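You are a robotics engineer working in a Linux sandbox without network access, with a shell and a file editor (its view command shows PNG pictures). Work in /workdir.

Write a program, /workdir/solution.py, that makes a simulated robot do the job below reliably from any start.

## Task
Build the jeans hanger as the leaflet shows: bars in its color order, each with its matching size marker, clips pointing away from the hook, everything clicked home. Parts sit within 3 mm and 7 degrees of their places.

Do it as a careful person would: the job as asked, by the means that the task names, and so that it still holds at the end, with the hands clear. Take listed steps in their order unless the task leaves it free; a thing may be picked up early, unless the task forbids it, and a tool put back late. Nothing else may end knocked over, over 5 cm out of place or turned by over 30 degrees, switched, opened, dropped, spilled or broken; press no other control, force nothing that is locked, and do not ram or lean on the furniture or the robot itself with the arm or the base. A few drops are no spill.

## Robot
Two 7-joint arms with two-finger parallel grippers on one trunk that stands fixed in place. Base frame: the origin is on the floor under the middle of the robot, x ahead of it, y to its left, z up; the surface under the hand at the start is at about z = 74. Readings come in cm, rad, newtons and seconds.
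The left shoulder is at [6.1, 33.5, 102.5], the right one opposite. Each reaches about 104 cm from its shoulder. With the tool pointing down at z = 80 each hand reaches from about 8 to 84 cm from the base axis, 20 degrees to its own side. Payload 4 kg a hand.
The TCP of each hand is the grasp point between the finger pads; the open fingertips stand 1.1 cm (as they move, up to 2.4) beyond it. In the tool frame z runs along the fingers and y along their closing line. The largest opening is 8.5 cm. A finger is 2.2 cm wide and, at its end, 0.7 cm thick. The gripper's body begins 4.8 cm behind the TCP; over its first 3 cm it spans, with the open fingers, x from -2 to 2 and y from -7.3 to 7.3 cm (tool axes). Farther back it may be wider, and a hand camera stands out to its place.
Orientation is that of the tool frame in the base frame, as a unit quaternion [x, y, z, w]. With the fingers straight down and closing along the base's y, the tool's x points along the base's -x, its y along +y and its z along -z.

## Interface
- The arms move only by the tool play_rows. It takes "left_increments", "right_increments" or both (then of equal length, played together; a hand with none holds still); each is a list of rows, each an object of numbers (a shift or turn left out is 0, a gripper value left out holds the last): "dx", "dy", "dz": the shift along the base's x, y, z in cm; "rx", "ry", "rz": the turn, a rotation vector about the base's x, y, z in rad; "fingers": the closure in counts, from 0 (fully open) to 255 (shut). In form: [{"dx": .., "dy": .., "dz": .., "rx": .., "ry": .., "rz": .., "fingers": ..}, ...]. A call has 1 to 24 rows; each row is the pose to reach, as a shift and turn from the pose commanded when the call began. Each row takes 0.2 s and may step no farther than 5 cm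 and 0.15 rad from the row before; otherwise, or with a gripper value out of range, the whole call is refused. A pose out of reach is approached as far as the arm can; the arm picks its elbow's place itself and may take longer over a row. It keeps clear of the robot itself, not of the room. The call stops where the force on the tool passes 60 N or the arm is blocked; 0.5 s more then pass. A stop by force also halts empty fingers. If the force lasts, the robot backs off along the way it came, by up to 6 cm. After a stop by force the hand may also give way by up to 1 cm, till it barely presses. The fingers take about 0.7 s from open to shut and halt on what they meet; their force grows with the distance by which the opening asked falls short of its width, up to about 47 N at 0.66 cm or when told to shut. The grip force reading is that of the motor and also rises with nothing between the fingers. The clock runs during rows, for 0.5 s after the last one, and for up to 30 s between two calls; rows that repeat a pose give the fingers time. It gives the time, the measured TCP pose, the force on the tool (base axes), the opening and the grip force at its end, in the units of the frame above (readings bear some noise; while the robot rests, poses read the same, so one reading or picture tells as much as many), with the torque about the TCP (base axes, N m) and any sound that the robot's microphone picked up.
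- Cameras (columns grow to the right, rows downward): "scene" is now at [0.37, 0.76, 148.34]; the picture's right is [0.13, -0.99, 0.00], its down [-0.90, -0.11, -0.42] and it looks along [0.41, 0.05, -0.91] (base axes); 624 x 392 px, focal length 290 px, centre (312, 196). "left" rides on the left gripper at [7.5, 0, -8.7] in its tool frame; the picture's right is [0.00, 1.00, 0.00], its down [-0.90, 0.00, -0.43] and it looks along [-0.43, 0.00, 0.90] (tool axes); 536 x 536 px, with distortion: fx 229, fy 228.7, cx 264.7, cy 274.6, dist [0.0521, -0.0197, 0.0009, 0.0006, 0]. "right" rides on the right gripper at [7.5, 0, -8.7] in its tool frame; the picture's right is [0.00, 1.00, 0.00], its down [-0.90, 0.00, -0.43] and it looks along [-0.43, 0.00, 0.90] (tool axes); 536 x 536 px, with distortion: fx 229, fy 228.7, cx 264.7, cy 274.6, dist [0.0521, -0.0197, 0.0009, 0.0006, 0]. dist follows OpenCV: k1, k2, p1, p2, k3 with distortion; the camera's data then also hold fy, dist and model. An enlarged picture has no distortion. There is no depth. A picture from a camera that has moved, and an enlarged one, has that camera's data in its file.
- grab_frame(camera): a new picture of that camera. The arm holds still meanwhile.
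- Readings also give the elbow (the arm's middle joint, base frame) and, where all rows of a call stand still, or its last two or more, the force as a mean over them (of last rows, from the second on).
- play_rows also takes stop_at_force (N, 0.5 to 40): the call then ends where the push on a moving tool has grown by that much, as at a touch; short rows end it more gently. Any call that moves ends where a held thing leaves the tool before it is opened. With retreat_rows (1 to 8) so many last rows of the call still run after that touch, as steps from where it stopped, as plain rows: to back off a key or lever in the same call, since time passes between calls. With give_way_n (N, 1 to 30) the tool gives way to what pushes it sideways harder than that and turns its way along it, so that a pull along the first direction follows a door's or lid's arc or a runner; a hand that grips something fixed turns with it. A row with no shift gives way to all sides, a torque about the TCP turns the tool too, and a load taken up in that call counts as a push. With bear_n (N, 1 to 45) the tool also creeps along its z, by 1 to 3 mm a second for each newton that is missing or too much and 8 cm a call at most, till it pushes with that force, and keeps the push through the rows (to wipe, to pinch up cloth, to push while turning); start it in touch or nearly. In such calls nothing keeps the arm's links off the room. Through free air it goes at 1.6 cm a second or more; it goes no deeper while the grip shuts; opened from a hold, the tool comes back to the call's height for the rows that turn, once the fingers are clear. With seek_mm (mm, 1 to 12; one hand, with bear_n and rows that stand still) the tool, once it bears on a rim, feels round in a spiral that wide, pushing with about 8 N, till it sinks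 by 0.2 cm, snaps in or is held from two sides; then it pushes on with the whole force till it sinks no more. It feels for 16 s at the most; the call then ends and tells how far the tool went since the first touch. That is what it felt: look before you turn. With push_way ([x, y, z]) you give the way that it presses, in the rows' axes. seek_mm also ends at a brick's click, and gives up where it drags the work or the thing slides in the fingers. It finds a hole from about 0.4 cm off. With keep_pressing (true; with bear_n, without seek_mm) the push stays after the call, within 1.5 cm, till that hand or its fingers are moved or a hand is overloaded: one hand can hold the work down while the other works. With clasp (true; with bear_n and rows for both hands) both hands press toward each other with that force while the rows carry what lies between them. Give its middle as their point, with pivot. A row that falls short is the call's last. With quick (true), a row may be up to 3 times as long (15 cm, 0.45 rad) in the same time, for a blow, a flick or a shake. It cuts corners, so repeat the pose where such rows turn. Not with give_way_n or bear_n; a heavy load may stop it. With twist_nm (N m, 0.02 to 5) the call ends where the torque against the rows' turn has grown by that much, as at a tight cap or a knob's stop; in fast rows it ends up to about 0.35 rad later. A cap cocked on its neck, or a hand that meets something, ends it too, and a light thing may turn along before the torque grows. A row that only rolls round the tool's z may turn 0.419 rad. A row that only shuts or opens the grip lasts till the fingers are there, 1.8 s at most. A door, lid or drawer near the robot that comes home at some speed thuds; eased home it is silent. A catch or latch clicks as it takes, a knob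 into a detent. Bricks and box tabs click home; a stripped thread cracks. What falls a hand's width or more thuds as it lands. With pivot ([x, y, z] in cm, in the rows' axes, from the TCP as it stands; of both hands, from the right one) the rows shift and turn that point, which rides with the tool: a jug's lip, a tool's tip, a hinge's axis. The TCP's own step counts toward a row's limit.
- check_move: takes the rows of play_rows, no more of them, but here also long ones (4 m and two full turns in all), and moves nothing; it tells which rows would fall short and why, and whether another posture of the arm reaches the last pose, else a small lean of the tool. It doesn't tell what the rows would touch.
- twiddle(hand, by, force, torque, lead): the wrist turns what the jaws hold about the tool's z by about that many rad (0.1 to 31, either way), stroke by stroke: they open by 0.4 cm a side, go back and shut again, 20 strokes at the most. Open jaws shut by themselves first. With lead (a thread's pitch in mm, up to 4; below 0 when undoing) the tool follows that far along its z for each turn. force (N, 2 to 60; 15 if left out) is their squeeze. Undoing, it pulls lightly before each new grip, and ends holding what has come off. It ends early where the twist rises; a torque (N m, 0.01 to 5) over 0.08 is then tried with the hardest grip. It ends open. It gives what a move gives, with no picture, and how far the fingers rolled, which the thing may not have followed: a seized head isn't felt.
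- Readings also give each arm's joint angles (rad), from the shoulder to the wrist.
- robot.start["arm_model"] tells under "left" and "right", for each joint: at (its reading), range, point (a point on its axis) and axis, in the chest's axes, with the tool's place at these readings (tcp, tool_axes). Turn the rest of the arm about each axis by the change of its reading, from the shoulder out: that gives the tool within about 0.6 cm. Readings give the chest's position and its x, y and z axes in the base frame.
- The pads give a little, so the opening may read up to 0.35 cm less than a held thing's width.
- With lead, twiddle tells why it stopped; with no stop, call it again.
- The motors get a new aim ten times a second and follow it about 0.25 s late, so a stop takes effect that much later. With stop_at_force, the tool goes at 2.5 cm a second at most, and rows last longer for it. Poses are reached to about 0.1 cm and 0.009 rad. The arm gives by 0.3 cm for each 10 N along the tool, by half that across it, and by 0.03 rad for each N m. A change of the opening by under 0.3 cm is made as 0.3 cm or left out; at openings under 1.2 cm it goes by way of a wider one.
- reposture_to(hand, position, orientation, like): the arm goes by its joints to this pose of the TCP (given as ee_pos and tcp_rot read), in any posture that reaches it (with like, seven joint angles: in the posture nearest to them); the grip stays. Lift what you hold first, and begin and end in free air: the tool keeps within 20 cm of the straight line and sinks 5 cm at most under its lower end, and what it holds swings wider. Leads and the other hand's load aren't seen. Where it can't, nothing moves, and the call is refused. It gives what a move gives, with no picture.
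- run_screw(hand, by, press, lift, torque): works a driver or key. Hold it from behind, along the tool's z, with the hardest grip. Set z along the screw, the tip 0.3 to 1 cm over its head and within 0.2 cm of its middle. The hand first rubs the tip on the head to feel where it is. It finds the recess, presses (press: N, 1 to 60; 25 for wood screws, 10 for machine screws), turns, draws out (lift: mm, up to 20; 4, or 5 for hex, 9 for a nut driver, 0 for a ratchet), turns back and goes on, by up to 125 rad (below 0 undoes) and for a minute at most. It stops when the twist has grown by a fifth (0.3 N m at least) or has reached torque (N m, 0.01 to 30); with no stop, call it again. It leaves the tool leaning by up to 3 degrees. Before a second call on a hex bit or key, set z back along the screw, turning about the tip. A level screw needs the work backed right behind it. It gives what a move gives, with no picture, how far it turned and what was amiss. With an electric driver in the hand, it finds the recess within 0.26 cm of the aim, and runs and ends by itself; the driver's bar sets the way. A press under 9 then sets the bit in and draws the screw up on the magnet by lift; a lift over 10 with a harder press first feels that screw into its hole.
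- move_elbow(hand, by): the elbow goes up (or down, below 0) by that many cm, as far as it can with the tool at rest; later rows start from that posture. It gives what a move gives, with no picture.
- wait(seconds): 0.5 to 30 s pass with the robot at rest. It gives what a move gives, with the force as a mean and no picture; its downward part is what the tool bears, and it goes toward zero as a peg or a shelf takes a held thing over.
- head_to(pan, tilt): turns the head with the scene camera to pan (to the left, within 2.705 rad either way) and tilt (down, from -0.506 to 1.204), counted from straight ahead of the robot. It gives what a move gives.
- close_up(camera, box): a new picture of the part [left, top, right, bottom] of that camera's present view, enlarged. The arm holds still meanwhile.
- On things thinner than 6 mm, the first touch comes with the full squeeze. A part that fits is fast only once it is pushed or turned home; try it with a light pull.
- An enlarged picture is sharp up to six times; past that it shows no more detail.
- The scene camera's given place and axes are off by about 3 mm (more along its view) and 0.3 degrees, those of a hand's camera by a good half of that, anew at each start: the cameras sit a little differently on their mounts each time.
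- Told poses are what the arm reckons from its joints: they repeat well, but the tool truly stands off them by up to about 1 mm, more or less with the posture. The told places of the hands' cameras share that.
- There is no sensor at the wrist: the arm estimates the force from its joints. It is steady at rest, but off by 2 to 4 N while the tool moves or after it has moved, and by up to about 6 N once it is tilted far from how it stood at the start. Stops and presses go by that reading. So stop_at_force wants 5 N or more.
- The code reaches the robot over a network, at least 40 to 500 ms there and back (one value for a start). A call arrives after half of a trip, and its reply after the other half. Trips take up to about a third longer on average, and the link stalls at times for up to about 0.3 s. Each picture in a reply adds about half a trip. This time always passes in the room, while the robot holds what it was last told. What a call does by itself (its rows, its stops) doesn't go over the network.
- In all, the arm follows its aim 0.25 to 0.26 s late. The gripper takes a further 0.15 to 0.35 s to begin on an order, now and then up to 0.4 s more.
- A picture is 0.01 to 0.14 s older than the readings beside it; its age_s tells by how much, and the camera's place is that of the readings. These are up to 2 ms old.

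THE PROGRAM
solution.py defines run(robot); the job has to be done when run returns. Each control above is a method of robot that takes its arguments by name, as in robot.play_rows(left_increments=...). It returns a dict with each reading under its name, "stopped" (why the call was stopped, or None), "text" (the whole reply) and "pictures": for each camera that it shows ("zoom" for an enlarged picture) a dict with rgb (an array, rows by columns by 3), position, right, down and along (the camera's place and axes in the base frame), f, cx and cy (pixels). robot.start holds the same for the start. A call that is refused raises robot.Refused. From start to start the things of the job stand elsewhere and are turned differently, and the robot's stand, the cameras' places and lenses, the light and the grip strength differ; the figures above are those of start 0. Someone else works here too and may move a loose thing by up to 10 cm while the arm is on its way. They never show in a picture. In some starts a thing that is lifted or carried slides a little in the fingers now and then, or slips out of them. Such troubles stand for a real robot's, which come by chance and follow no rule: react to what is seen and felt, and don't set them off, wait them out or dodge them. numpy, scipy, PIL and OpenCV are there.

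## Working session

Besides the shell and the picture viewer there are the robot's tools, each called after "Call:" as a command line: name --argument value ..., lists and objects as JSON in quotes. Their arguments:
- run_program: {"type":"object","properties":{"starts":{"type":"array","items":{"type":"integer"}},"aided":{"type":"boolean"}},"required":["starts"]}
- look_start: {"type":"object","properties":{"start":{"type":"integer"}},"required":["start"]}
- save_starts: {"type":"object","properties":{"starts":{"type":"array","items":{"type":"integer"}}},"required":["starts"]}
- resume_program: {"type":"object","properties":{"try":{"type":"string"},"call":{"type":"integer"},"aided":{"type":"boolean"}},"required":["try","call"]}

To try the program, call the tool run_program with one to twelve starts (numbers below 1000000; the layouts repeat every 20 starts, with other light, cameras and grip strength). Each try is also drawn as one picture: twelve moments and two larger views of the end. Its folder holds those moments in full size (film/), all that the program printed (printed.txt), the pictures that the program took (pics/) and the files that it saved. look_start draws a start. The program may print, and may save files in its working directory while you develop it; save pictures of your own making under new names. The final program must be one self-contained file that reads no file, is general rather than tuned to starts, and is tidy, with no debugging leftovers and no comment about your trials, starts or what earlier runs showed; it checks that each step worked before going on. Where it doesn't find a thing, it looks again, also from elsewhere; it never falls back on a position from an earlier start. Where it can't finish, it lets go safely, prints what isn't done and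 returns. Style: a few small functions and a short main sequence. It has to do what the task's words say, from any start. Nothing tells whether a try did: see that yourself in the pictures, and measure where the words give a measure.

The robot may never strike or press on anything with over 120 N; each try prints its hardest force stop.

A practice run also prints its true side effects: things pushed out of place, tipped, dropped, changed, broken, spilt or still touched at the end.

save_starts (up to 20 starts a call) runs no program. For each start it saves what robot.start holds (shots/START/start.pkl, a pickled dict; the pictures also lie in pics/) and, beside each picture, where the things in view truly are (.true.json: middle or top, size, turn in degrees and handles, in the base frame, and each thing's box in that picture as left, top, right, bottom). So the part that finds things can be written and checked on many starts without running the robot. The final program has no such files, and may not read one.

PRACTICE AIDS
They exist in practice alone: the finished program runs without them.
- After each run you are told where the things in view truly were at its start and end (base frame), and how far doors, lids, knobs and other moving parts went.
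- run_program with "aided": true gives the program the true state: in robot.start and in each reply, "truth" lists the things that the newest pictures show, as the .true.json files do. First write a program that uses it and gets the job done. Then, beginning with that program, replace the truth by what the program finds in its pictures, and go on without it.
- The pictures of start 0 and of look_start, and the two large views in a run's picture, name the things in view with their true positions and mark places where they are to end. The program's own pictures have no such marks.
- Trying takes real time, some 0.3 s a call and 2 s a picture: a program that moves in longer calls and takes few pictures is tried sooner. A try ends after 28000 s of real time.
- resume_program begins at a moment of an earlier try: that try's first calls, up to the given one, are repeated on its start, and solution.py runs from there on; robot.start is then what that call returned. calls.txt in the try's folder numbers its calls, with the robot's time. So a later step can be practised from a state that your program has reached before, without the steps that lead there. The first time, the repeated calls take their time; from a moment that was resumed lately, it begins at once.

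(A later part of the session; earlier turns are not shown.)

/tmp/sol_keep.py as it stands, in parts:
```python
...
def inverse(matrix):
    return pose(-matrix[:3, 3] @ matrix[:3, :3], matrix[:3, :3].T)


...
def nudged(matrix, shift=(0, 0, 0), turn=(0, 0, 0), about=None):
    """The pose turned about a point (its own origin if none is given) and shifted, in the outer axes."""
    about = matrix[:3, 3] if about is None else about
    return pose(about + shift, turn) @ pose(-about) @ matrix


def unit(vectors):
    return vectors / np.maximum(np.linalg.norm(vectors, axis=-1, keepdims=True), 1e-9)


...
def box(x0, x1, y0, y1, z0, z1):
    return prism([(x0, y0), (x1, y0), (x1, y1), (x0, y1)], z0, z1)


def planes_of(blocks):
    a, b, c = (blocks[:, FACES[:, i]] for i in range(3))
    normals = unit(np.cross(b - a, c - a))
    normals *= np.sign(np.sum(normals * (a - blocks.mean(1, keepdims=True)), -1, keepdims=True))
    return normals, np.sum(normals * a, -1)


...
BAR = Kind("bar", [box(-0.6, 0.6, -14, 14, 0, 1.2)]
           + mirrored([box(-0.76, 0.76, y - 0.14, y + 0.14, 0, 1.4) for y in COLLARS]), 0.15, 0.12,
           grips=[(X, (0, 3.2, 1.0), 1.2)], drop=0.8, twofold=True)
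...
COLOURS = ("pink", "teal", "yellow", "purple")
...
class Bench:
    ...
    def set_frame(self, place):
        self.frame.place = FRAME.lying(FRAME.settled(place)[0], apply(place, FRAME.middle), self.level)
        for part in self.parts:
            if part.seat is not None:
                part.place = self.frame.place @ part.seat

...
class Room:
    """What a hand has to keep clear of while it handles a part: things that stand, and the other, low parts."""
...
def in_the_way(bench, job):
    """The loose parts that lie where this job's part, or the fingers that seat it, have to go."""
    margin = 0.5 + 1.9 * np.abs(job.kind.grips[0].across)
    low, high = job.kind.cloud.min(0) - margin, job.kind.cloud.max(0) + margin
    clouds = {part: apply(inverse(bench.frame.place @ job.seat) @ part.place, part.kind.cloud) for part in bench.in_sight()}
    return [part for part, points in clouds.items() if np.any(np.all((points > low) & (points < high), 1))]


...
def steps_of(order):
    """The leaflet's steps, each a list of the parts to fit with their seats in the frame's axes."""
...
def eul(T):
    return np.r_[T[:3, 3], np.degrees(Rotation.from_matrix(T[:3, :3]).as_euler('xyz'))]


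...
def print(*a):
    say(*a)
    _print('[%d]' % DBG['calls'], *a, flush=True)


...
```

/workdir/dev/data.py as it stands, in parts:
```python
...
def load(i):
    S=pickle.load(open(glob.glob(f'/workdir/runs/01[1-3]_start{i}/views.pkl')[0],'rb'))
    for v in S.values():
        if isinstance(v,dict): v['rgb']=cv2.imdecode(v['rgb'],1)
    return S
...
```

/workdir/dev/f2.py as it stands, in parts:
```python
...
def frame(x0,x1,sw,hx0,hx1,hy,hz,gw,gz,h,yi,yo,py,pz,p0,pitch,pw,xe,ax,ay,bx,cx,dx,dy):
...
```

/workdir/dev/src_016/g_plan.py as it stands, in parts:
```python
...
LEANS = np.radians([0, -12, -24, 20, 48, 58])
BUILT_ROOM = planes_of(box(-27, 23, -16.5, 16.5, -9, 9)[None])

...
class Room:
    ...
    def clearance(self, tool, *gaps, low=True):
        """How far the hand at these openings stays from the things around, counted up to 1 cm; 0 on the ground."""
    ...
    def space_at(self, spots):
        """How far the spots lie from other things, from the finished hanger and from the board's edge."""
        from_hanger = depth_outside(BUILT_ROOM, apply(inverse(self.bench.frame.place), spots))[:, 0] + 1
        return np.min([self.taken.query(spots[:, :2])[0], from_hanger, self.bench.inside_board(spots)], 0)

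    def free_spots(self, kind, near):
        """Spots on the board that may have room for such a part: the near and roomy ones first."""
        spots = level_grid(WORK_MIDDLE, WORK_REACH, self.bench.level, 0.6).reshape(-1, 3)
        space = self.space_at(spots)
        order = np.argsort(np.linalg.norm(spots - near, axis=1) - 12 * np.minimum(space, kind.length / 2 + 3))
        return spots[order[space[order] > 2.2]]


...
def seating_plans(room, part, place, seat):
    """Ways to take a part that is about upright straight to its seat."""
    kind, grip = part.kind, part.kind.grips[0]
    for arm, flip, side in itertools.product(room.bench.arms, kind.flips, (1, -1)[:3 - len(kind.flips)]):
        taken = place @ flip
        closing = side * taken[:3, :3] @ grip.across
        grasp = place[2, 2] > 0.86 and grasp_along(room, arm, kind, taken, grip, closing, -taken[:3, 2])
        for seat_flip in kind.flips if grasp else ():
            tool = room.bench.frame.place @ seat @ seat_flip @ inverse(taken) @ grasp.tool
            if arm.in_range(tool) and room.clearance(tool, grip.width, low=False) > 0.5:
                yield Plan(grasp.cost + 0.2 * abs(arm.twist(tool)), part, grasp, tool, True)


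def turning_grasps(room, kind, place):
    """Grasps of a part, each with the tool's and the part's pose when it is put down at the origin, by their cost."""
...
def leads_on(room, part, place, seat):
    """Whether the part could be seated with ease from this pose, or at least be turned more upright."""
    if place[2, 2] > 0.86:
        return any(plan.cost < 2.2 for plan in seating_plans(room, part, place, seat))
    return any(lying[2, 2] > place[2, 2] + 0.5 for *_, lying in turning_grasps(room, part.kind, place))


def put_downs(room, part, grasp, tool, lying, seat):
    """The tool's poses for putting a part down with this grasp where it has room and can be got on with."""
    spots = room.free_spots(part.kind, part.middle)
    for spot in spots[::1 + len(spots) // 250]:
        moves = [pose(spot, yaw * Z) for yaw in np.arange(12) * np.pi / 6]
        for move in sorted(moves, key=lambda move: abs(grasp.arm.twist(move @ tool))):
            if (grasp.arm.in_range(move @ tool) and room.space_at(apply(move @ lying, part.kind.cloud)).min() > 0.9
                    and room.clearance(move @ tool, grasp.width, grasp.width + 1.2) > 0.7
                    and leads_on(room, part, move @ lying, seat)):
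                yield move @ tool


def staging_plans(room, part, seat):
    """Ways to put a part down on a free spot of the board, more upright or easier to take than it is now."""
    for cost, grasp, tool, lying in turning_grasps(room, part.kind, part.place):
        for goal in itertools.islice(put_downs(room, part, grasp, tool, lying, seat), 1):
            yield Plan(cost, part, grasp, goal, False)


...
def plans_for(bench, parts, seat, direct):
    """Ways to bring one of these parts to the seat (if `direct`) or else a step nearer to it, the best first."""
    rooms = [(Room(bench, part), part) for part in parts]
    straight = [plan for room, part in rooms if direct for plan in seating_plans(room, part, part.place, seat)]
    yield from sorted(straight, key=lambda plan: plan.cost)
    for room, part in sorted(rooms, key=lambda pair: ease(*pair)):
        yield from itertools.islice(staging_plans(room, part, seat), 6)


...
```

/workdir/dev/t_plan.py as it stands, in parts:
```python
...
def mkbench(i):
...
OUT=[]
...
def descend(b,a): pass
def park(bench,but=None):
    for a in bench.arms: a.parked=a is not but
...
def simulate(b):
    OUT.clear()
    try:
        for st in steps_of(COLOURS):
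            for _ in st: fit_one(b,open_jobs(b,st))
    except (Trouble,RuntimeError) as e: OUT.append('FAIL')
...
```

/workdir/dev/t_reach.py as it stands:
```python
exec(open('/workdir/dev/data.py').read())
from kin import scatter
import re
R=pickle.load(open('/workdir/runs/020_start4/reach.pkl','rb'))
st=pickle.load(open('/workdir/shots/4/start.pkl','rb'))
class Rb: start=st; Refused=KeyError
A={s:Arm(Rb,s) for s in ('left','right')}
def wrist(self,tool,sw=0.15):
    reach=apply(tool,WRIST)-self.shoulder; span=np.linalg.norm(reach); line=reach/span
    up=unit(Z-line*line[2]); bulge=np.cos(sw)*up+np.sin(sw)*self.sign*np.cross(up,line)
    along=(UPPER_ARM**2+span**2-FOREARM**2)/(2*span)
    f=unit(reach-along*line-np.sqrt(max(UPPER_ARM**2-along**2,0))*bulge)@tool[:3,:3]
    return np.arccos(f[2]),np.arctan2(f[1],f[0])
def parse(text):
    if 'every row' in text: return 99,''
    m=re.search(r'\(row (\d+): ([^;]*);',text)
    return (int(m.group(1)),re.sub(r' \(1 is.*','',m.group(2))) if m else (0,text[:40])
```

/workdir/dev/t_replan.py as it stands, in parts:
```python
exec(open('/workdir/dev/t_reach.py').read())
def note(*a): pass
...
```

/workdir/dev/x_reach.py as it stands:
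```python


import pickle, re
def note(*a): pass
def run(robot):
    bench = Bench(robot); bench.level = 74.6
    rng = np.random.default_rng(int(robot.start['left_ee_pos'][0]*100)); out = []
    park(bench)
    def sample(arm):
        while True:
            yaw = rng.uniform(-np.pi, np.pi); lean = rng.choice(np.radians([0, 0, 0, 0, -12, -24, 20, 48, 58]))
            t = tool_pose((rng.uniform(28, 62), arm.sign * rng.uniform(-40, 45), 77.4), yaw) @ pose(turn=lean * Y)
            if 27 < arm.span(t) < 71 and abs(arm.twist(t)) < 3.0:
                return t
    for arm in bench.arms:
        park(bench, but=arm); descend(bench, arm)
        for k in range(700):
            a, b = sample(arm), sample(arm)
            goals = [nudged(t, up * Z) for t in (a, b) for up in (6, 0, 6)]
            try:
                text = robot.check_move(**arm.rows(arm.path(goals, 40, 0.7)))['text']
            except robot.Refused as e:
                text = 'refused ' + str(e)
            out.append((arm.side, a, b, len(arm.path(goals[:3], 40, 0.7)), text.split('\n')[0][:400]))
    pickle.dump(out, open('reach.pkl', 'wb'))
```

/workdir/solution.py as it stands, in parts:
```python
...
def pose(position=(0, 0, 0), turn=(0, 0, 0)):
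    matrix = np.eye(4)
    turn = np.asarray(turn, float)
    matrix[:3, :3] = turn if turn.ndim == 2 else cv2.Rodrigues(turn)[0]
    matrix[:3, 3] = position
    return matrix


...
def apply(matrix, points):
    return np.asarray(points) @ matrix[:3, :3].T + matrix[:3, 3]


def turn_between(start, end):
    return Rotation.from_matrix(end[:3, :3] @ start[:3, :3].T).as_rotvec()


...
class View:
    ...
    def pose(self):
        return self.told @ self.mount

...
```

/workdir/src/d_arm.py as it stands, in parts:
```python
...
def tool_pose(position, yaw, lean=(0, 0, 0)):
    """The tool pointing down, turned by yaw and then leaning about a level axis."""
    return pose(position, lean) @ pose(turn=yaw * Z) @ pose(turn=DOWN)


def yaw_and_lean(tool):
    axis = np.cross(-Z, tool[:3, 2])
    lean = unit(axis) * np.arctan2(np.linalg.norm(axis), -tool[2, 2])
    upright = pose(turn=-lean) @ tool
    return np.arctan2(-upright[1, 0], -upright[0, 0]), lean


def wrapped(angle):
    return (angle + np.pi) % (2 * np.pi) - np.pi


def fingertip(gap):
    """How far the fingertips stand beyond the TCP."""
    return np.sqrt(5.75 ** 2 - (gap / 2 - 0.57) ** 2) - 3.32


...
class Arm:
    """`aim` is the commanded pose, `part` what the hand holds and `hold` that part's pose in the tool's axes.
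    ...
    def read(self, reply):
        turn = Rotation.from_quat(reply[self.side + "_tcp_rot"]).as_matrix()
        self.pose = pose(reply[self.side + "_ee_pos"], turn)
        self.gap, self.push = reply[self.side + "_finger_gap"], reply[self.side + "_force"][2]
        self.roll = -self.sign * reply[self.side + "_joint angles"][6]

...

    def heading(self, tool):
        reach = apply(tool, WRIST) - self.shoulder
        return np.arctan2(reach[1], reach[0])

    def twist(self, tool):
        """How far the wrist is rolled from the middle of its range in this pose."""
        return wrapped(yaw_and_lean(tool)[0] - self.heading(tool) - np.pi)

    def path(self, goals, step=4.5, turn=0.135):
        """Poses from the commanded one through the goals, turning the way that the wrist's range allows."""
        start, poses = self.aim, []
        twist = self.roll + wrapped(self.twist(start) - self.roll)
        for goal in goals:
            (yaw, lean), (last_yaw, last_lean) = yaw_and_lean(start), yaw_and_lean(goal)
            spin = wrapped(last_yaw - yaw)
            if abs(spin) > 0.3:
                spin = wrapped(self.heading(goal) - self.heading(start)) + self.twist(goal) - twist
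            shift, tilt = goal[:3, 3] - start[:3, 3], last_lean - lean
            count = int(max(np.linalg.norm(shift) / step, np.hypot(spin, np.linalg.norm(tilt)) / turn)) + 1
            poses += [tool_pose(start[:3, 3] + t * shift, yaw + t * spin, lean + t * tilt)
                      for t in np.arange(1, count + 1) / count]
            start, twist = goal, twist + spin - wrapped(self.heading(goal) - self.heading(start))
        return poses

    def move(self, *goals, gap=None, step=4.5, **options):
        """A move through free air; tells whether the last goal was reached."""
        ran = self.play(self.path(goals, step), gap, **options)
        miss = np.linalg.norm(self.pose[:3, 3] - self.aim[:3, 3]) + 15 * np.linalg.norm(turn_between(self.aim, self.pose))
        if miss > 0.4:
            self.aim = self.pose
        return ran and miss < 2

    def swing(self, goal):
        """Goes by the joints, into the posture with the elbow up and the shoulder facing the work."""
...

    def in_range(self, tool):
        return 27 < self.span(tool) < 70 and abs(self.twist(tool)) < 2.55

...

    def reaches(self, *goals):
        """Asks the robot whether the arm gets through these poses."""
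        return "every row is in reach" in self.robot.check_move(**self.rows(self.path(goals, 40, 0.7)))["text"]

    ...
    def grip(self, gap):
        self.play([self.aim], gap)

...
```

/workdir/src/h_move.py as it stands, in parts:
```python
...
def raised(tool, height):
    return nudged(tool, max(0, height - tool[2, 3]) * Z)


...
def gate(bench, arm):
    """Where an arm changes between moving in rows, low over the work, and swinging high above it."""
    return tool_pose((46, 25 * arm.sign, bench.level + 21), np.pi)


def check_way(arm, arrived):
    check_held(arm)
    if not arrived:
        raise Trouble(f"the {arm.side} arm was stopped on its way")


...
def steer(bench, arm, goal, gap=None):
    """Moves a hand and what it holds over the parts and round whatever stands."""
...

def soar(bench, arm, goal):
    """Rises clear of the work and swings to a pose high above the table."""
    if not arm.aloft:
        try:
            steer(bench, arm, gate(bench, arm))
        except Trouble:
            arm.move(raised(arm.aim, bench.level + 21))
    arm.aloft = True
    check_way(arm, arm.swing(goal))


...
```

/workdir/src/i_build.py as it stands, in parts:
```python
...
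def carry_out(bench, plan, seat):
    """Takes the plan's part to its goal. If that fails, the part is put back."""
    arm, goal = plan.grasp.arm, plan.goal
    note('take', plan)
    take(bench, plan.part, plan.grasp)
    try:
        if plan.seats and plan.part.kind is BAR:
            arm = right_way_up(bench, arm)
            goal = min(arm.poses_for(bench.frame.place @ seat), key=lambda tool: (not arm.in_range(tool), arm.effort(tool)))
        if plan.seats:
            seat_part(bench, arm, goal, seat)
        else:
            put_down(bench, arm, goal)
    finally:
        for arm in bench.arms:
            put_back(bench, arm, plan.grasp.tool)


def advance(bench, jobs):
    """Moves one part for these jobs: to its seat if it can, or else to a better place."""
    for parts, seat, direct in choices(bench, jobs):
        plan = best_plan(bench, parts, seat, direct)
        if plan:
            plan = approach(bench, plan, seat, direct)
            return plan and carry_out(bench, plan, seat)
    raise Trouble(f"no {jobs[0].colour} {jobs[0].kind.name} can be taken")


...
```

```bash
cd /workdir; python3 - <<'E'
import re
p='src/d_arm.py'; s=open(p).read()
s=s.replace('''def wrapped(angle):''','''def upright(tool):
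    return tool_pose(tool[:3, 3], yaw_and_lean(tool)[0])


def wrapped(angle):''')
s=s.replace('''    upright = pose(turn=-lean) @ tool
    return np.arctan2(-upright[1, 0], -upright[0, 0]), lean''','''    across = pose(turn=-lean) @ tool[:, 0]
    return np.arctan2(-across[1], -across[0]), lean''')
a=s.index('    def heading(self'); b=s.index('    def move(self')
s=s[:a]+'''    def heading(self, tool):
        reach = tool[:3, 3] - self.shoulder
        return np.arctan2(reach[1], reach[0])

    def twist(self, tool):
        """About how far the wrist is rolled from the middle of its range in this pose."""
        return wrapped(yaw_and_lean(tool)[0] - self.heading(tool) - np.pi)

    def leg(self, start, goal, step, turn):
        """Poses after the start up to the goal, turning the way that the wrist's range allows.

        Wide turns are made upright, since a leaning wrist may wind itself up in them."""
        (yaw, lean), (last_yaw, last_lean) = yaw_and_lean(start), yaw_and_lean(goal)
        spin = wrapped(last_yaw - yaw)
        if abs(spin) > 0.5:
            spin = self.heading(goal) - self.heading(start) + self.twist(goal) - self.twist(start)
        if abs(spin) > 0.8 and np.linalg.norm([lean, last_lean]) > 0.1:
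            stops = [start, upright(start), upright(goal), goal]
            return [tool for pair in zip(stops, stops[1:]) for tool in self.leg(*pair, step, turn)]
        shift, tilt = goal[:3, 3] - start[:3, 3], last_lean - lean
        count = int(max(np.linalg.norm(shift) / step, np.hypot(spin, np.linalg.norm(tilt)) / turn)) + 1
        return [tool_pose(start[:3, 3] + t * shift, yaw + t * spin, lean + t * tilt) for t in np.arange(1, count + 1) / count]

    def path(self, goals, step=4.5, turn=0.135):
        return [tool for pair in zip([self.aim, *goals], goals) for tool in self.leg(*pair, step, turn)]

'''+s[b:]
a=s.index('    def in_range(self'); b=s.index('    def reaches(self')
s=s[:a]+'''    def strain(self, tool):
        """How near a pose is to the end of the arm's range: up to 0 with ease, at 1 at the end.

        Across the body the elbow can't give way inward, so the wrist's range is shorter on one side."""
        twist, across, span = self.sign * self.twist(tool), -self.sign * self.heading(tool), self.span(tool)
        return max((max(twist, 1.2 * max(across - 0.4, 0) - twist) - 2.1) / 0.6, (across - 1) / 0.25, (33 - span) / 5, (span - 66) / 4)

    def in_range(self, tool):
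        return self.strain(tool) < 1

    def effort(self, tool):
        """A cost for strain, for a rolled wrist, for reaching across the body and for changing arms."""
        across = max(0, -self.sign * tool[1, 3])
        return 2 * max(self.strain(tool), 0) + 0.1 * abs(self.twist(tool)) + 0.02 * across + 0.3 * self.parked

    def askew(self):
        """Whether the wrist has left the posture that the plans reckon with."""
        return abs(self.roll - self.twist(self.pose)) > 1.1

'''+s[b:]
open(p,'w').write(s)

p='src/h_move.py'; s=open(p).read()
a=s.index('def soar(bench'); b=s.index('def park(bench')
s=s[:a]+'''def rise(bench, arm):
    if not arm.aloft:
        try:
            steer(bench, arm, gate(bench, arm))
        except Trouble:
            arm.move(raised(arm.aim, bench.level + 21))
    arm.aloft = True


def soar(bench, arm, goal):
    """Rises clear of the work and swings to a pose high above the table."""
    rise(bench, arm)
    check_way(arm, arm.swing(goal))


'''+s[b:]
open(p,'w').write(s)

p='src/i_build.py'; s=open(p).read()
s=s.replace('''    """Moves one part for these jobs: to its seat if it can, or else to a better place."""
''','''    """Moves one part for these jobs: to its seat if it can, or else to a better place."""
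    for arm in filter(Arm.askew, bench.arms):
        rise(bench, arm)
''')
s=s.replace('''key=lambda tool: (not arm.in_range(tool), arm.effort(tool)))''','''key=arm.effort)''')
open(p,'w').write(s)

p='src/g_plan.py'; s=open(p).read()
s=s.replace('''grasp.cost + 0.2 * abs(arm.twist(tool)), part''','''grasp.cost + 0.2 * abs(arm.twist(tool)) + 2 * max(arm.strain(tool), 0), part''')
s=s.replace('''    return any(lying[2, 2] > place[2, 2] + 0.5 for *_, lying in turning_grasps(room, part.kind, place))''',
'''    return any(lying[2, 2] > place[2, 2] + 0.5 and grasp.arm.strain(grasp.tool) < 0.5
               for _, grasp, _, lying in turning_grasps(room, part.kind, place))''')
s=s.replace('''        return any(plan.cost < 2.2 for plan in seating_plans(room, part, place, seat))''',
'''        return any(plan.cost < 2.2 and plan.grasp.arm.strain(plan.grasp.tool) < 0.5
                   for plan in seating_plans(room, part, place, seat))''')
a=s.index('def put_downs('); b=s.index('def staging_plans')
s=s[:a]+'''def put_downs(room, part, grasp, tool, lying, seat):
    """The tool's poses for putting a part down anew with this grasp, where it has room and can be got on with."""
    spots = room.free_spots(part.kind, part.middle)
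    for spot in spots[::1 + len(spots) // 250]:
        moves = [pose(spot, yaw * Z) for yaw in np.arange(12) * np.pi / 6]
        for move in sorted(moves, key=lambda move: abs(grasp.arm.twist(move @ tool))):
            goal, place = move @ tool, move @ lying
            anew = np.linalg.norm(spot - part.middle) + 7 * np.linalg.norm(turn_between(part.place, place)) > 6
            if (anew and grasp.arm.strain(goal) < 0.5 and room.space_at(apply(place, part.kind.cloud)).min() > 0.9
                    and room.clearance(goal, grasp.width, grasp.width + 1.2) > 0.7 and leads_on(room, part, place, seat)):
                yield goal


'''+s[b:]
s=s.replace('staging_plans(room, part, seat), 6)','staging_plans(room, part, seat), 12)')
open(p,'w').write(s)

p='dev/x_reach.py'; s=open(p).read()
s=s.replace("if 27 < arm.span(t) < 71 and abs(arm.twist(t)) < 3.0:","if arm.strain(t) < 1.1:").replace("range(700)","range(500)").replace("[0, 0, 0, 0, -12,","[0, 0, -12,")
open(p,'w').write(s)
E
cat src/[a-h]_*.py dev/x_reach.py > solution.py; python3 -c "exec(open('solution.py').read())"; (OMP_NUM_THREADS=1 python3 dev/t_plan.py $(seq 0 19) > /tmp/plan.txt 2>&1 &)
```

```text
(no output)
```

Call:
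run_program --starts '[4]'

```text
start 4: the program ran to its end; ended at 164 s after 1006 calls; force stops 0; side effects: none; picture: runs/021_start4/film.png
truly, at the start (base frame, cm): hanger frame middle [40.1, -0.6, 75.4], turned -90.0 degrees; hanger hook middle [29.5, 21.1, 75.7], turned -90.0 degrees; pink hanger bar middle [40.1, 34.5, 75.3], turned -90.0 degrees; teal hanger bar middle [44.7, 43.4, 75.3], turned -96.0 degrees; yellow hanger bar middle [34.6, 29.8, 75.3], turned 89.0 degrees; purple hanger bar middle [51.2, 38.6, 75.3], turned -91.0 degrees; hanger clip middle [33.4, -24.9, 75.6], turned -50.0 degrees; hanger clip middle [39.7, -26.4, 75.8], turned -98.0 degrees; hanger clip middle [46.3, -26.4, 75.8], turned -87.0 degrees; hanger clip middle [58.0, -26.0, 75.4], turned -120.0 degrees; hanger clip middle [32.4, -38.7, 75.6], turned -129.0 degrees; hanger clip middle [40.0, -35.4, 75.8], turned -87.0 degrees; hanger clip middle [45.9, -33.6, 75.6], turned -24.0 degrees; hanger clip middle [53.6, -35.7, 75.6], turned 154.0 degrees; pink size marker middle [25.9, -28.1, 75.7], turned 101.0 degrees; teal size marker middle [49.8, -42.0, 75.4], turned -114.0 degrees
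truly, at the end (base frame, cm): hanger frame middle [40.1, -0.6, 75.4], turned -90.0 degrees; hanger hook middle [29.5, 21.1, 75.7], turned -90.0 degrees; pink hanger bar middle [40.1, 34.5, 75.3], turned -90.0 degrees; teal hanger bar middle [44.7, 43.4, 75.3], turned -96.0 degrees; yellow hanger bar middle [34.6, 29.8, 75.3], turned 89.0 degrees; purple hanger bar middle [51.2, 38.6, 75.3], turned -91.0 degrees; hanger clip middle [33.4, -24.9, 75.6], turned -50.0 degrees; hanger clip middle [39.7, -26.4, 75.8], turned -98.0 degrees; hanger clip middle [46.3, -26.4, 75.8], turned -87.0 degrees; hanger clip middle [58.0, -26.0, 75.4], turned -120.0 degrees; hanger clip middle [32.4, -38.7, 75.6], turned -129.0 degrees; hanger clip middle [40.0, -35.4, 75.8], turned -87.0 degrees; hanger clip middle [45.9, -33.6, 75.6], turned -24.0 degrees; hanger clip middle [53.6, -35.7, 75.6], turned 154.0 degrees; pink size marker middle [25.9, -28.1, 75.7], turned 101.0 degrees; teal size marker middle [49.8, -42.0, 75.4], turned -114.0 degrees
```

```bash
cd /workdir; sed -i 's/020_start4/021_start4/' dev/t_reach.py; python3 - <<'E'
exec(open('/workdir/dev/t_reach.py').read())
def desc(arm,t):
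    be,ro=wrist(arm,t); return 's %4.1f h %5.2f tw %5.2f lean %3.0f bend %4.2f roll %5.2f span %2.0f'%(arm.strain(t),arm.sign*arm.heading(t),arm.sign*arm.twist(t),np.degrees(np.arcsin(t[2,0])),be,arm.sign*ro,arm.span(t))
print(collections.Counter((parse(r[4])[1],parse(r[4])[0]<=r[3]) for r in R).most_common())
n=0;m=0
for side,a,b,k,text in R:
    arm=A[side]; row,why=parse(text)
    if arm.strain(a)<1 and arm.strain(b)<0.5:
        n+=1
        if row<99 and row>0 and m<25: m+=1; print(side[0],'1st' if row<=k else '2nd',desc(arm,a),'|',desc(arm,b),why[:24])
print(n)
E
cat /tmp/plan.txt | cut -c1-400
```

```text
[(('', False), 949), (('joint 4 at its end', False), 24), (('joint 4 at its end', True), 16), (('the arm would meet the other arm', True), 3), (("the arm would meet the robot's body", False), 3), (("the arm would meet the robot's body", True), 2), (('the arm would meet the other arm', False), 2), (('joint 7 at its end', False), 1)]
l 1st s  0.8 h -1.20 tw -0.96 lean  58 bend 0.98 roll -1.99 span 67 | s -1.3 h -0.67 tw  0.52 lean  48 bend 0.82 roll  2.78 span 40 joint 4 at its end
l 2nd s  0.4 h -0.72 tw -1.82 lean -12 bend 0.44 roll -0.66 span 31 | s -0.5 h -0.88 tw -0.02 lean  58 bend 0.35 roll  2.88 span 59 joint 4 at its end
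l 2nd s -2.8 h  0.00 tw  0.45 lean   0 bend 0.72 roll  0.64 span 50 | s -0.1 h -0.97 tw  0.36 lean  58 bend 0.59 roll  2.35 span 59 joint 4 at its end
l 2nd s -0.1 h -0.97 tw  0.78 lean  48 bend 0.86 roll  1.92 span 63 | s -1.3 h -0.26 tw  1.33 lean  58 bend 1.26 roll  2.87 span 47 joint 4 at its end
l 2nd s -0.4 h -0.91 tw  0.50 lean  58 bend 0.70 roll  2.25 span 60 | s -0.8 h -0.43 tw  1.59 lean  48 bend 1.35 roll  2.52 span 59 joint 4 at its end
l 1st s  0.9 h -1.21 tw -0.64 lean  20 bend 0.97 roll -0.79 span 69 | s -2.8 h  0.06 tw -0.43 lean   0 bend 0.82 roll -0.28 span 55 joint 4 at its end
l 1st s  0.3 h -0.83 tw  0.93 lean  58 bend 1.15 roll -2.93 span 31 | s  0.3 h -1.08 tw  0.11 lean  48 bend 0.30 roll  2.36 span 55 the arm would meet the r
l 1st s  0.3 h -1.06 tw  1.88 lean  48 bend 1.55 roll  2.56 span 63 | s -0.9 h -0.22 tw  1.58 lean  48 bend 1.31 roll  2.59 span 56 the arm would meet the o
l 2nd s  0.3 h -1.07 tw  0.48 lean  20 bend 0.87 roll  0.77 span 67 | s -0.1 h -0.48 tw  2.05 lean -12 bend 0.40 roll  1.81 span 40 joint 4 at its end
l 1st s -0.1 h -0.59 tw  1.16 lean  58 bend 1.11 roll -2.97 span 33 | s  0.2 h -1.04 tw  1.50 lean  20 bend 1.18 roll  1.91 span 65 the arm would meet the r
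l 1st s -0.2 h -0.96 tw -0.55 lean  48 bend 0.43 roll -2.00 span 59 | s -0.3 h  0.23 tw -1.52 lean   0 bend 0.39 roll -1.13 span 34 joint 4 at its end
l 1st s  0.5 h -1.13 tw -0.57 lean  58 bend 0.62 roll -2.61 span 54 | s -0.5 h -0.88 tw  0.66 lean -12 bend 0.91 roll  0.64 span 52 joint 4 at its end
l 2nd s  0.5 h -1.13 tw -0.50 lean  20 bend 0.69 roll -0.63 span 62 | s  0.1 h -1.01 tw  0.53 lean  48 bend 0.64 roll  1.59 span 66 joint 4 at its end
l 2nd s  0.1 h -0.92 tw  0.47 lean  20 bend 0.85 roll  0.77 span 66 | s -0.5 h -0.88 tw  1.81 lean -12 bend 0.63 roll  1.61 span 48 joint 4 at its end
l 2nd s -0.7 h -0.83 tw -0.91 lean -24 bend 1.23 roll -0.47 span 58 | s -0.7 h -0.83 tw  0.30 lean  58 bend 0.71 roll  2.67 span 51 joint 4 at its end
l 2nd s  0.4 h -0.80 tw  2.36 lean  58 bend 1.58 roll  3.01 span 56 | s -0.6 h -0.85 tw  0.35 lean  48 bend 0.47 roll  2.08 span 57 joint 4 at its end
l 1st s  0.4 h -0.99 tw  2.27 lean -24 bend 0.94 roll  1.99 span 67 | s -1.9 h -0.11 tw -0.97 lean   0 bend 0.85 roll -0.82 span 56 joint 4 at its end
l 2nd s -0.9 h -0.78 tw  0.76 lean  48 bend 0.83 roll  2.35 span 53 | s -0.0 h -0.88 tw -0.70 lean  20 bend 0.86 roll -0.89 span 66 joint 4 at its end
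r 2nd s  1.0 h -0.77 tw  2.67 lean   0 bend 0.62 roll  2.90 span 46 | s  0.4 h -1.10 tw -0.87 lean  58 bend 0.85 roll -2.11 span 64 joint 4 at its end
r 1st s  0.9 h -0.91 tw  2.63 lean -24 bend 0.68 roll  2.42 span 64 | s  0.4 h -1.10 tw -0.27 lean   0 bend 1.08 roll -0.18 span 64 joint 4 at its end
r 2nd s  0.8 h -0.72 tw  2.55 lean   0 bend 0.44 roll  2.90 span 37 | s  0.4 h -1.10 tw -0.24 lean  58 bend 0.54 roll -3.06 span 52 joint 4 at its end
r 2nd s -0.8 h -0.77 tw  1.60 lean  58 bend 1.29 roll  3.01 span 45 | s -0.1 h -0.59 tw  0.79 lean  58 bend 1.18 roll -3.06 span 33 joint 7 at its end
r 1st s -0.5 h -0.79 tw -0.92 lean  48 bend 0.83 roll -1.87 span 64 | s -2.0 h -0.30 tw -0.90 lean   0 bend 0.86 roll -0.76 span 56 joint 4 at its end
r 2nd s -0.9 h -0.34 tw -1.54 lean   0 bend 0.61 roll -1.31 span 45 | s  0.4 h -1.09 tw  0.51 lean  58 bend 0.72 roll  2.27 span 60 joint 4 at its end
r 2nd s -1.5 h -0.63 tw -0.89 lean   0 bend 0.52 roll -0.60 span 41 | s  0.2 h -1.04 tw  0.68 lean  48 bend 0.75 roll  2.12 span 58 the arm would meet the r
750
0 3s Lh Lb Lb Lb Lb Rc Rc Rc [rc -0>1 -24/58] Rc [rc 0>1 -24/58] Rc [rc -0>1 -12/58] Rc [rc 0>1 -24/58 c4.7] Rc [rc -0>0 0/0] [rc 0>1 -24/58 c2.7] Rc Rm [rm 0>1 -24/58 c2.5] Rm Rm(3.3) [rm 1>1 -24/-24] Rm
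1 3s Lh Lb Lb Lb Lb Rc Rc [rc -0>1 -24/58] Rc [rc -0>1 -24/58] Rc [rc 0>1 -24/58] Rc [rc -0>1 -24/58] Rc [rc 0>0 -12/-12] [rc 0>1 -24/58] Rc [rc -0>0 0/0] [rc 0>1 -24/58] Rc Lm Rm Rm Rm
Looking again: no purple bar can be taken.
2 11s Lh Lb Lb Lb FAIL
3 5s Rh(2.4) Lb Lb Lb Lb Lc [rc 0>1 -24/58] Rc [rc 0>1 -24/58] Rc [rc -0>1 -24/58] Rc [rc 0>1 -24/48 c2.8] Rc [lc 0>1 -12/58 c4.5] Rc [rc 0>0 0/0] [rc 0>1 -24/58] Rc [rc 0>0 -12/-12] [rc 0>1 -24/58] Rc Lm Rm Rm [rm 1>1 -11/-12] Rm
4 3s Rh Lb Lb Lb Lb Rc Rc Rc [lc -0>1 -12/58 c3.4] Rc [rc 0>1 48/-24] Rc [rc -0>1 -24/58 c3.3] Rc [rc 0>1 -24/58] Rc [rc -0>-0 -12/-12] [rc -0>1 -24/58] Rc [rm 1>1 -24/-24] Rm Rm(4.9) Lm(3.0) [rm 1>1 -24/-24] Rm
5 5s Lh Lb Lb Lb Lb Rc Rc [rc 0>1 -12/58] Rc [rc 0>1 -24/58] Rc [rc -0>1 -24/58] Rc [rc -0>0 0/0] [rc 0>1 -24/58] Rc [rc 0>0 0/0] [rc 0>1 -24/58] Rc [rc 0>0 0/0] [rc 0>1 -24/58] Rc Lm(3.7) Lm(2.6) Rm [rm -0>1 -24/58 c4.6] Rm
6 3s Lh Lb Lb Lb Lb Rc Rc Rc [rm 1>1 0/0] Rc Rc [rc -0>0 0/0] [rc 0>1 -24/58] Rc [rc -0>0 -12/-24 c2.3] [rc 0>1 -24/58] Rc [lc -0>-0 0/0 c4.0] [rc -0>1 -24/58] Rc Rm Rm Rm Rm
7 5s Lh Lb Lb Lb Lb Rc(2.5) [rc 1>1 0/0] Rc [rc -0>1 -24/58] Rc [rc -0>1 -12/58] Rc [rc 0>0 0/0] [rc 0>1 -24/58] Rc [rc -0>0 0/0] [rc 0>1 -24/58] Rc [rc 0>-0 0/0] [rc -0>1 -24/58] Rc [rc -0>-0 -12/-12] [rc -0>1 -24/58] Rc Lm [rm 1>1 0/0] Rm Rm Rm
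8 2s Lh Lb Lb Lb Lb Lc Rc Rc [rm 1>1 0/0] Rc Lc [lc 0>1 -24/58 c2.9] Lc [rc 0>-0 20/20] [rc -0>1 -24/58] Rc [rc 0>0 20/20] [rc 0>1 -12/58] Rc Lm Rm [rm 0>1 48/-24 c4.2] Rm Rm
9 4s Lh Lb Lb Lb Lb Rc Rc Rc [rc -0>1 -24/58] Rc [rc 0>1 -12/58] Rc [rc 0>1 -12/58 c3.9] Rc [rc 0>0 0/0] [rc 0>1 -24/58] Rc [rc -0>0 -12/-12] [rc 0>1 -24/58] Rc Rm Rm Lm [rm 1>1 -12/-12] Rm
10 3s Lh Lb Lb Lb Lb Rc Rc Rc [rm 1>1 0/0] [rc -0>1 -24/58] Rc [rc -0>1 -24/58] Lc [lc 0>1 -24/58 c3.4] Rc [rc 0>0 20/20] [rc 0>1 -12/58] Rc [rc -0>-0 19/20 c2.9] [rc -0>1 -24/58] Rc Lm Rm Rm Rm
11 4s Lh Lb Lb Lb Lb Rc [rc -0>1 -24/58] Rc [rc 0>1 -24/58] Rc [lc -0>1 -12/58] Rc [rc -0>1 -24/58 c3.3] Lc [rc -0>1 -12/58 c4.2] Rc [rc -0>0 20/20] [rc 0>1 -12/58] Rc [rc 0>-0 -12/-12 c4.4] [rc -0>1 -24/58] Rc Rm Rm Rm Lm(2.5)
12 5s Lh Lb Lb Lb Lb Rc [rc -0>1 -24/58] Rc [rc -0>1 -24/58] Rc [lc -0>1 -12/58 c2.4] Rc [rc 0>1 -12/58 c2.8] Rc [rc 0>1 -24/58 c4.4] Rc [rc 0>-0 0/0] [rc -0>1 -24/58] Rc [rc -0>0 0/0] [rc 0>1 -12/58] Rc Rm Lm(2.6) Rm [rm 1>1 0/-12] Rm
13 6s Rh Lb Lb Lb Lb Rc [rc 1>1 -12/-12] Rc [rc 0>1 -24/58] Rc [lc -0>1 -12/58 c2.7] Rc [lc -0>1 -12/58 c3.4] Rc [rc -0>-0 0/0] [rc -0>1 -24/58] Rc [rc -0>-0 0/0] [rc -0>1 -24/58] Rc [rc -0>-0 0/0] [rc -0>1 -24/58] Rc [rm 1>1 -23/-24] Rm [rm 1>1 45/58] Rm [rm 1>1 -24/-24] Rm [rm 1>1 -24/-24] Rm
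14 9s Rh Lb [lb 1>1 -12/-12 c3.3] Lb Lb Lb [rc 0>1 -24/58] Rc [rc 0>1 -24/58] Rc [rc 0>1 -24/58] Rc [rc 0>1 -12/58] Rc [rc 0>1 -24/58 c2.8] Rc [rc 0>1 -24/58 c3.1] Rc [rc -0>1 -12/58 c2.5] Rc [rc 0>0 -12/-12] [rc 0>1 -24/58] Rc Lm(3.2) Rm [rm 0>0 0/20] [rm 0>1 -12/58] Rm Rm(2.5)
15 2s Lh Lb Lb Lb Lb Rc Rc Rc Rc [rc -0>1 -24/58] Rc [rc 0>1 -24/58] Rc [rc 0>1 -24/48 c2.6] Rc [rc 0>0 20/20] [rc 0>1 -24/58] Rc Rm [rm 0>1 -24/58 c3.0] Rm Rm Rm
16 4s Lh Lb Lb Lb Lb Rc Rc [rc 0>1 -12/58] Rc [rc 0>1 -12/58] Rc [rc 0>1 -24/58] Lc [lc 0>1 -24/58] Lc [rc 0>0 0/0] [rc 0>1 -24/58 c2.4] Rc [rc -0>-0 -12/-12] [rc -0>1 -24/58] Rc Lm(2.9) Rm Rm Rm
17 3s Lh Lb Lb Lb Lb Rc Rc Rc [rm 1>1 0/0] Rc [rc 0>1 -24/58] Rc [rc 0>1 -24/58 c3.3] Rc [rc -0>-0 0/-12] [rc -0>1 -24/58] Rc [rc -0>-0 0/-12 c2.4] [rc -0>1 -24/58] Rc Lm(2.5) Rm Rm Rm
18 4s Lh Lb Lb Lb Lb Lc Rc Rc [lc -0>1 -24/58] Rc [rc 0>1 -24/58] Lc [rc 0>1 -24/58 c2.4] Rc [rc -0>0 20/20 c2.9] [rc 0>1 -24/58] Rc [rc -1>-1 0/-12] [rc -1>0 -24/48] [rc 0>1 -24/58] Rc Rm Rm Rm Rm
19 3s Rh(2.5) Lb Lb Lb Lb Lc Rc Rc [lc -0>1 -12/58 c4.4] Lc [rc -0>1 -24/58] Rc [rc 0>1 -12/58] Rc [rc -0>1 -24/58] Rc [rc -0>1 -24/58] Rc Rm Lm(2.9) [rm 1>1 -12/-12] Rm Rm(4.6)
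```

```bash
cd /workdir; python3 - <<'E'
p='src/d_arm.py'; s=open(p).read()
s=s.replace('''def upright(tool):
    return tool_pose(tool[:3, 3], yaw_and_lean(tool)[0])


''','')
s=s.replace('''    def leg(self''','''    def upright(self, tool):
        """The pose without its lean, drawn in toward the shoulder as far as the arm needs for that."""
        plumb, outward = tool_pose(tool[:3, 3], yaw_and_lean(tool)[0]), unit((tool[:3, 3] - self.shoulder) * (1, 1, 0))
        return nudged(plumb, -max(self.span(plumb) - 68, 0) * outward)

    def leg(self''')
s=s.replace("[start, upright(start), upright(goal), goal]","[start, self.upright(start), self.upright(goal), goal]")
open(p,'w').write(s)
E
cat > /tmp/t2.py <<'E'
import sys; sys.argv=sys.argv[:1]
exec(open('/workdir/dev/t_plan.py').read())
b=mkbench(2); simulate(b)
for p in b.parts:
    if p.kind is BAR: print(p.name,eul(p.place),p.seat is not None)
p=[p for p in b.parts if p.kind is BAR and p.seat is None][0]
room=Room(b,p); grip=BAR.grips[0]; seat=steps_of(COLOURS)[1][3].seat
for arm in b.arms:
  for flip in BAR.flips:
    taken=p.place@flip; closing=taken[:3,:3]@grip.across; ap=-taken[:3,2]
    tool=pose(apply(taken,grip.spot)+(0.55-fingertip(1.2))*ap,np.column_stack([np.cross(closing,ap),closing,ap]))
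    print(arm.side,tool[:3,3],'strain %.2f span %.1f tw %.2f h %.2f'%(arm.strain(tool),arm.span(tool),arm.twist(tool),arm.heading(tool)),room.clearance(tool,1.2,1.8))
print([q.name for q in in_the_way(b,steps_of(COLOURS)[1][3])])
E
python3 /tmp/t2.py
```

```text
Looking again: no purple bar can be taken.
pink bar [ 55.1    6.55  75.4    0.     0.   -90.  ] True
teal bar [ 55.1   -0.95  75.4    0.     0.   -90.  ] True
yellow bar [ 55.1   -8.45  75.4    0.     0.   -90.  ] True
purple bar [55.03  39.053 74.585 -0.    -0.    89.955] False
left [51.83  39.055 77.465] strain 1.54 span 46.6 tw 3.02 h 0.12 1
left [58.23  39.05  77.465] strain -3.28 span 52.9 tw -0.11 h 0.10 1
right [51.83  39.055 77.465] strain 4.93 span 85.7 tw 2.13 h 1.01 1
right [58.23  39.05  77.465] strain 5.82 span 89.3 tw -0.95 h 0.95 1
[]
```

```bash
cd /workdir; cat > /tmp/t2.py <<'E'
import sys; sys.argv=sys.argv[:1]
exec(open('/workdir/dev/t_plan.py').read())
for i in range(20):
    b=mkbench(i); s=pickle.load(open(f'/workdir/dev/cache/survey{i}.pkl','rb')); B=np.array(s['board'])
    print(i,eul(b.frame.place)[[0,1,5]].round(0),'board',B.min(0).round(0),B.max(0).round(0))
E
python3 /tmp/t2.py; sed -n 1,75p src/f_bench.py; grep -h "moved\|someone" runs/01[69]_*/calls.txt runs/01[69]_*/printed.txt | head
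```

```text
0 [ 45.   4. -90.] board [ 28. -36.] [62. 51.]
1 [ 50.   5. -90.] board [ 34. -35.] [67. 51.]
2 [ 55.  -1. -90.] board [ 38. -41.] [71. 46.]
3 [ 40.   9. -91.] board [ 23. -31.] [57. 56.]
4 [ 40.  -1. -90.] board [ 24. -41.] [57. 46.]
5 [ 46.   4. -90.] board [ 29. -36.] [63. 51.]
6 [ 50.   4. -90.] board [ 34. -36.] [66. 51.]
7 [ 50.  -1. -90.] board [ 33. -41.] [66. 46.]
8 [ 50.  14. -90.] board [ 34. -26.] [66. 61.]
9 [ 45.  -1. -90.] board [ 29. -41.] [61. 46.]
10 [ 50.   9. -90.] board [ 33. -31.] [67. 56.]
11 [ 50.   9. -90.] board [ 34. -31.] [66. 56.]
12 [ 45.   9. -90.] board [ 29. -31.] [61. 56.]
13 [ 40.  -1. -90.] board [ 24. -41.] [56. 46.]
14 [ 40.   4. -90.] board [ 24. -36.] [57. 51.]
15 [ 50.  -1. -90.] board [ 33. -41.] [66. 46.]
16 [ 55.   9. -90.] board [ 39. -31.] [71. 56.]
17 [ 50.  -1. -90.] board [ 34. -41.] [66. 46.]
18 [ 45.   9. -90.] board [ 29. -31.] [61. 56.]
19 [ 40.   9. -90.] board [ 24. -31.] [56. 56.]


# ---------------------------------------------------------------- what lies where

COLOURS = ("pink", "teal", "yellow", "purple")
TABLE = 74.0
WORK_MIDDLE, WORK_REACH = np.array([50, 5, TABLE]), np.array([32, 58])
WORK_AREA = level_grid(WORK_MIDDLE, WORK_REACH, TABLE, 0.5)


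class Trouble(Exception):
    """A step didn't go as planned."""


class Part:
    def __init__(self, kind, colour, place=None):
        self.kind, self.colour, self.place, self.seat = kind, colour, place, None
        self.name = f"{colour} {kind.name}"

    @property
    def middle(self):
        return apply(self.place, self.kind.middle)


class Bench:
    """The robot's arms and scene camera, and what is known of the table."""

    def __init__(self, robot):
        self.robot, self.arms = robot, [Arm(robot, "left"), Arm(robot, "right")]
        self.scene, self.table, self.board, self.level = None, None, None, TABLE + 0.5
        self.frame, self.parts = Part(FRAME, "white"), []
        self.standing = np.zeros((0, 3))

    def set_frame(self, place):
        self.frame.place = FRAME.lying(FRAME.settled(place)[0], apply(place, FRAME.middle), self.level)
        for part in self.parts:
            if part.seat is not None:
                part.place = self.frame.place @ part.seat

    def loose(self):
        return [part for part in self.parts if part.seat is None]

    def in_sight(self):
        return [part for part in self.loose() if part.place is not None]

    def others(self, part=None):
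        return [other for other in (self.frame, *self.parts) if other is not part and other.place is not None]

    def blocks(self, part=None, spot=None):
        """The blocks of all other parts, or of those near a spot."""
        near = [other for other in self.others(part)
                if spot is None or np.linalg.norm(other.middle - spot) < other.kind.length / 2 + 6]
        return [apply(other.place, other.kind.blocks) for other in near]

    def inside_board(self, spots):
        """How far the spots lie inside the edge of the board that the kit lies on."""
        return -depth_outside(self.board, np.reshape(spots, (-1, 3)))[:, 0].reshape(np.shape(spots)[:-1])

    def ground(self, spot):
        """About how high a part at this spot rests."""
        return np.interp(self.inside_board(spot), (-1.5, 1.5), (TABLE, self.level))


def find_frame(bench, look):
    """The frame's pose in the pictures that `look` takes, or None."""
    whole = look()
    for _, rough in outline_matches(whole, whole.colours["white"], FRAME, WORK_MIDDLE, 28, bench.level)[:3]:
        view = look(apply(rough, FRAME.corners * 1.25))
        found = best_fit([view], FRAME, around(rough, 0.5), slack=(1, 1, 0.5, 0.002, 0.002, 0.1),
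                         others=[apply(rough @ part.seat, part.kind.blocks) for part in bench.parts if part.seat is not None])
        note('frame', found.share, found.place)
        if found.share > 0.6:
            return found.place
    return None
```

```bash
cd /workdir; python3 - <<'E'
p='src/d_arm.py'; s=open(p).read()
s=s.replace("return self.strain(tool) < 1\n","return self.strain(tool) < 1.3\n")
s=s.replace("up to 0 with ease, at 1 at the end.","up to 0 with ease, past 1 hardly.")
open(p,'w').write(s)
p='src/g_plan.py'; s=open(p).read()
s=s.replace("BUILT_ROOM = planes_of(box(-27, 23, -16.5, 16.5, -9, 9)[None])","BUILT_ROOM = planes_of(np.array([box(-13, 23, -16.5, 16.5, -9, 9), box(-27, -13, -7, 7, -9, 9)]))")
s=s.replace("apply(inverse(self.bench.frame.place), spots))[:, 0] + 1","apply(inverse(self.bench.frame.place), spots)).min(1) + 1")
open(p,'w').write(s)
E
OMP_NUM_THREADS=1 python3 dev/t_plan.py $(seq 0 19) > /tmp/plan.txt 2>&1; grep -E "FAIL|Look" /tmp/plan.txt; awk '{n=gsub(/\[/,"["); printf "%s:%s/%d ", $1,$2,n}' /tmp/plan.txt; echo; grep -E "^(2|16|13) " /tmp/plan.txt; cat > /tmp/t2.py <<'E'
import sys; sys.argv=sys.argv[:1]
exec(open('/workdir/dev/t_plan.py').read())
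for i,d in ((2,(2,-3,0)),(2,(-3,-2,0)),(7,(5,-3,0)),(16,(3,0,0))):
    b=mkbench(i); b.set_frame(nudged(b.frame.place,d)); simulate(b); print(i,d,*OUT[:9],OUT[-1])
E
python3 /tmp/t2.py
```

```text
0:4s/8 1:4s/7 2:2s/7 3:7s/8 4:3s/6 5:6s/10 6:3s/6 7:6s/11 8:3s/7 9:5s/7 10:4s/8 11:6s/9 12:6s/8 13:5s/10 14:13s/11 15:2s/6 16:5s/8 17:3s/6 18:4s/7 19:3s/5 
2 2s Lh Lb Lb Lb Lb Rc Rc Rc [rc 0>1 -24/58] Rc [rc -0>1 -24/58] Rc [rc -0>1 -24/58 c3.8] Rc [rc -0>0 20/20 c2.3] [rc 0>1 -12/58] Rc [rc 0>0 0/0 c2.6] [rc 0>1 -12/58] Rc Rm Rm Lm Lm(2.6)
13 5s Rh Lb Lb Lb Lb Rc Rc [rc 0>1 -24/58] Rc [rc -0>1 -24/58 c3.7] Rc [lc -0>1 -12/58 c2.7] Rc [lc -0>1 -12/58 c3.4] Rc [rc -0>-0 0/0] [rc -0>1 -24/58] Rc [rc -0>-0 0/0] [rc -0>1 -24/58] Rc Lm(4.6) [rm 1>1 45/58] Rm Lm(3.1) [rm 1>1 -24/-24] Rm
16 5s Lh Lb Lb Lb Lb Rc Rc [rc 0>1 -12/58] Rc [rc 0>1 -12/58] Rc [rc 0>1 -24/58] Lc [lc 0>1 -24/58] Lc [rc 0>0 0/0] [rc 0>1 -24/58 c2.4] Rc [rc -0>-0 -12/-12] [rc -0>1 -24/58] Rc Rm Rm Rm Rm
Looking again: no purple bar can be taken.
2 (2, -3, 0) Lh Lb Lb Lb [rc 0>1 -24/58 c5.3] FAIL FAIL
2 (-3, -2, 0) Lh Lb Lb Lb [rc 0>1 -24/58] Lb Rc Rc Rc Lm(2.6)
7 (5, -3, 0) Lh Lb Lb Lb [rc -0>1 -24/58] Lb Rc Rc(2.2) [rc 1>1 0/0] Rm
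16 (3, 0, 0) Lh Lb Lb Lb Lb Rc Rc [rc 0>1 -12/58] Rc Rm
```

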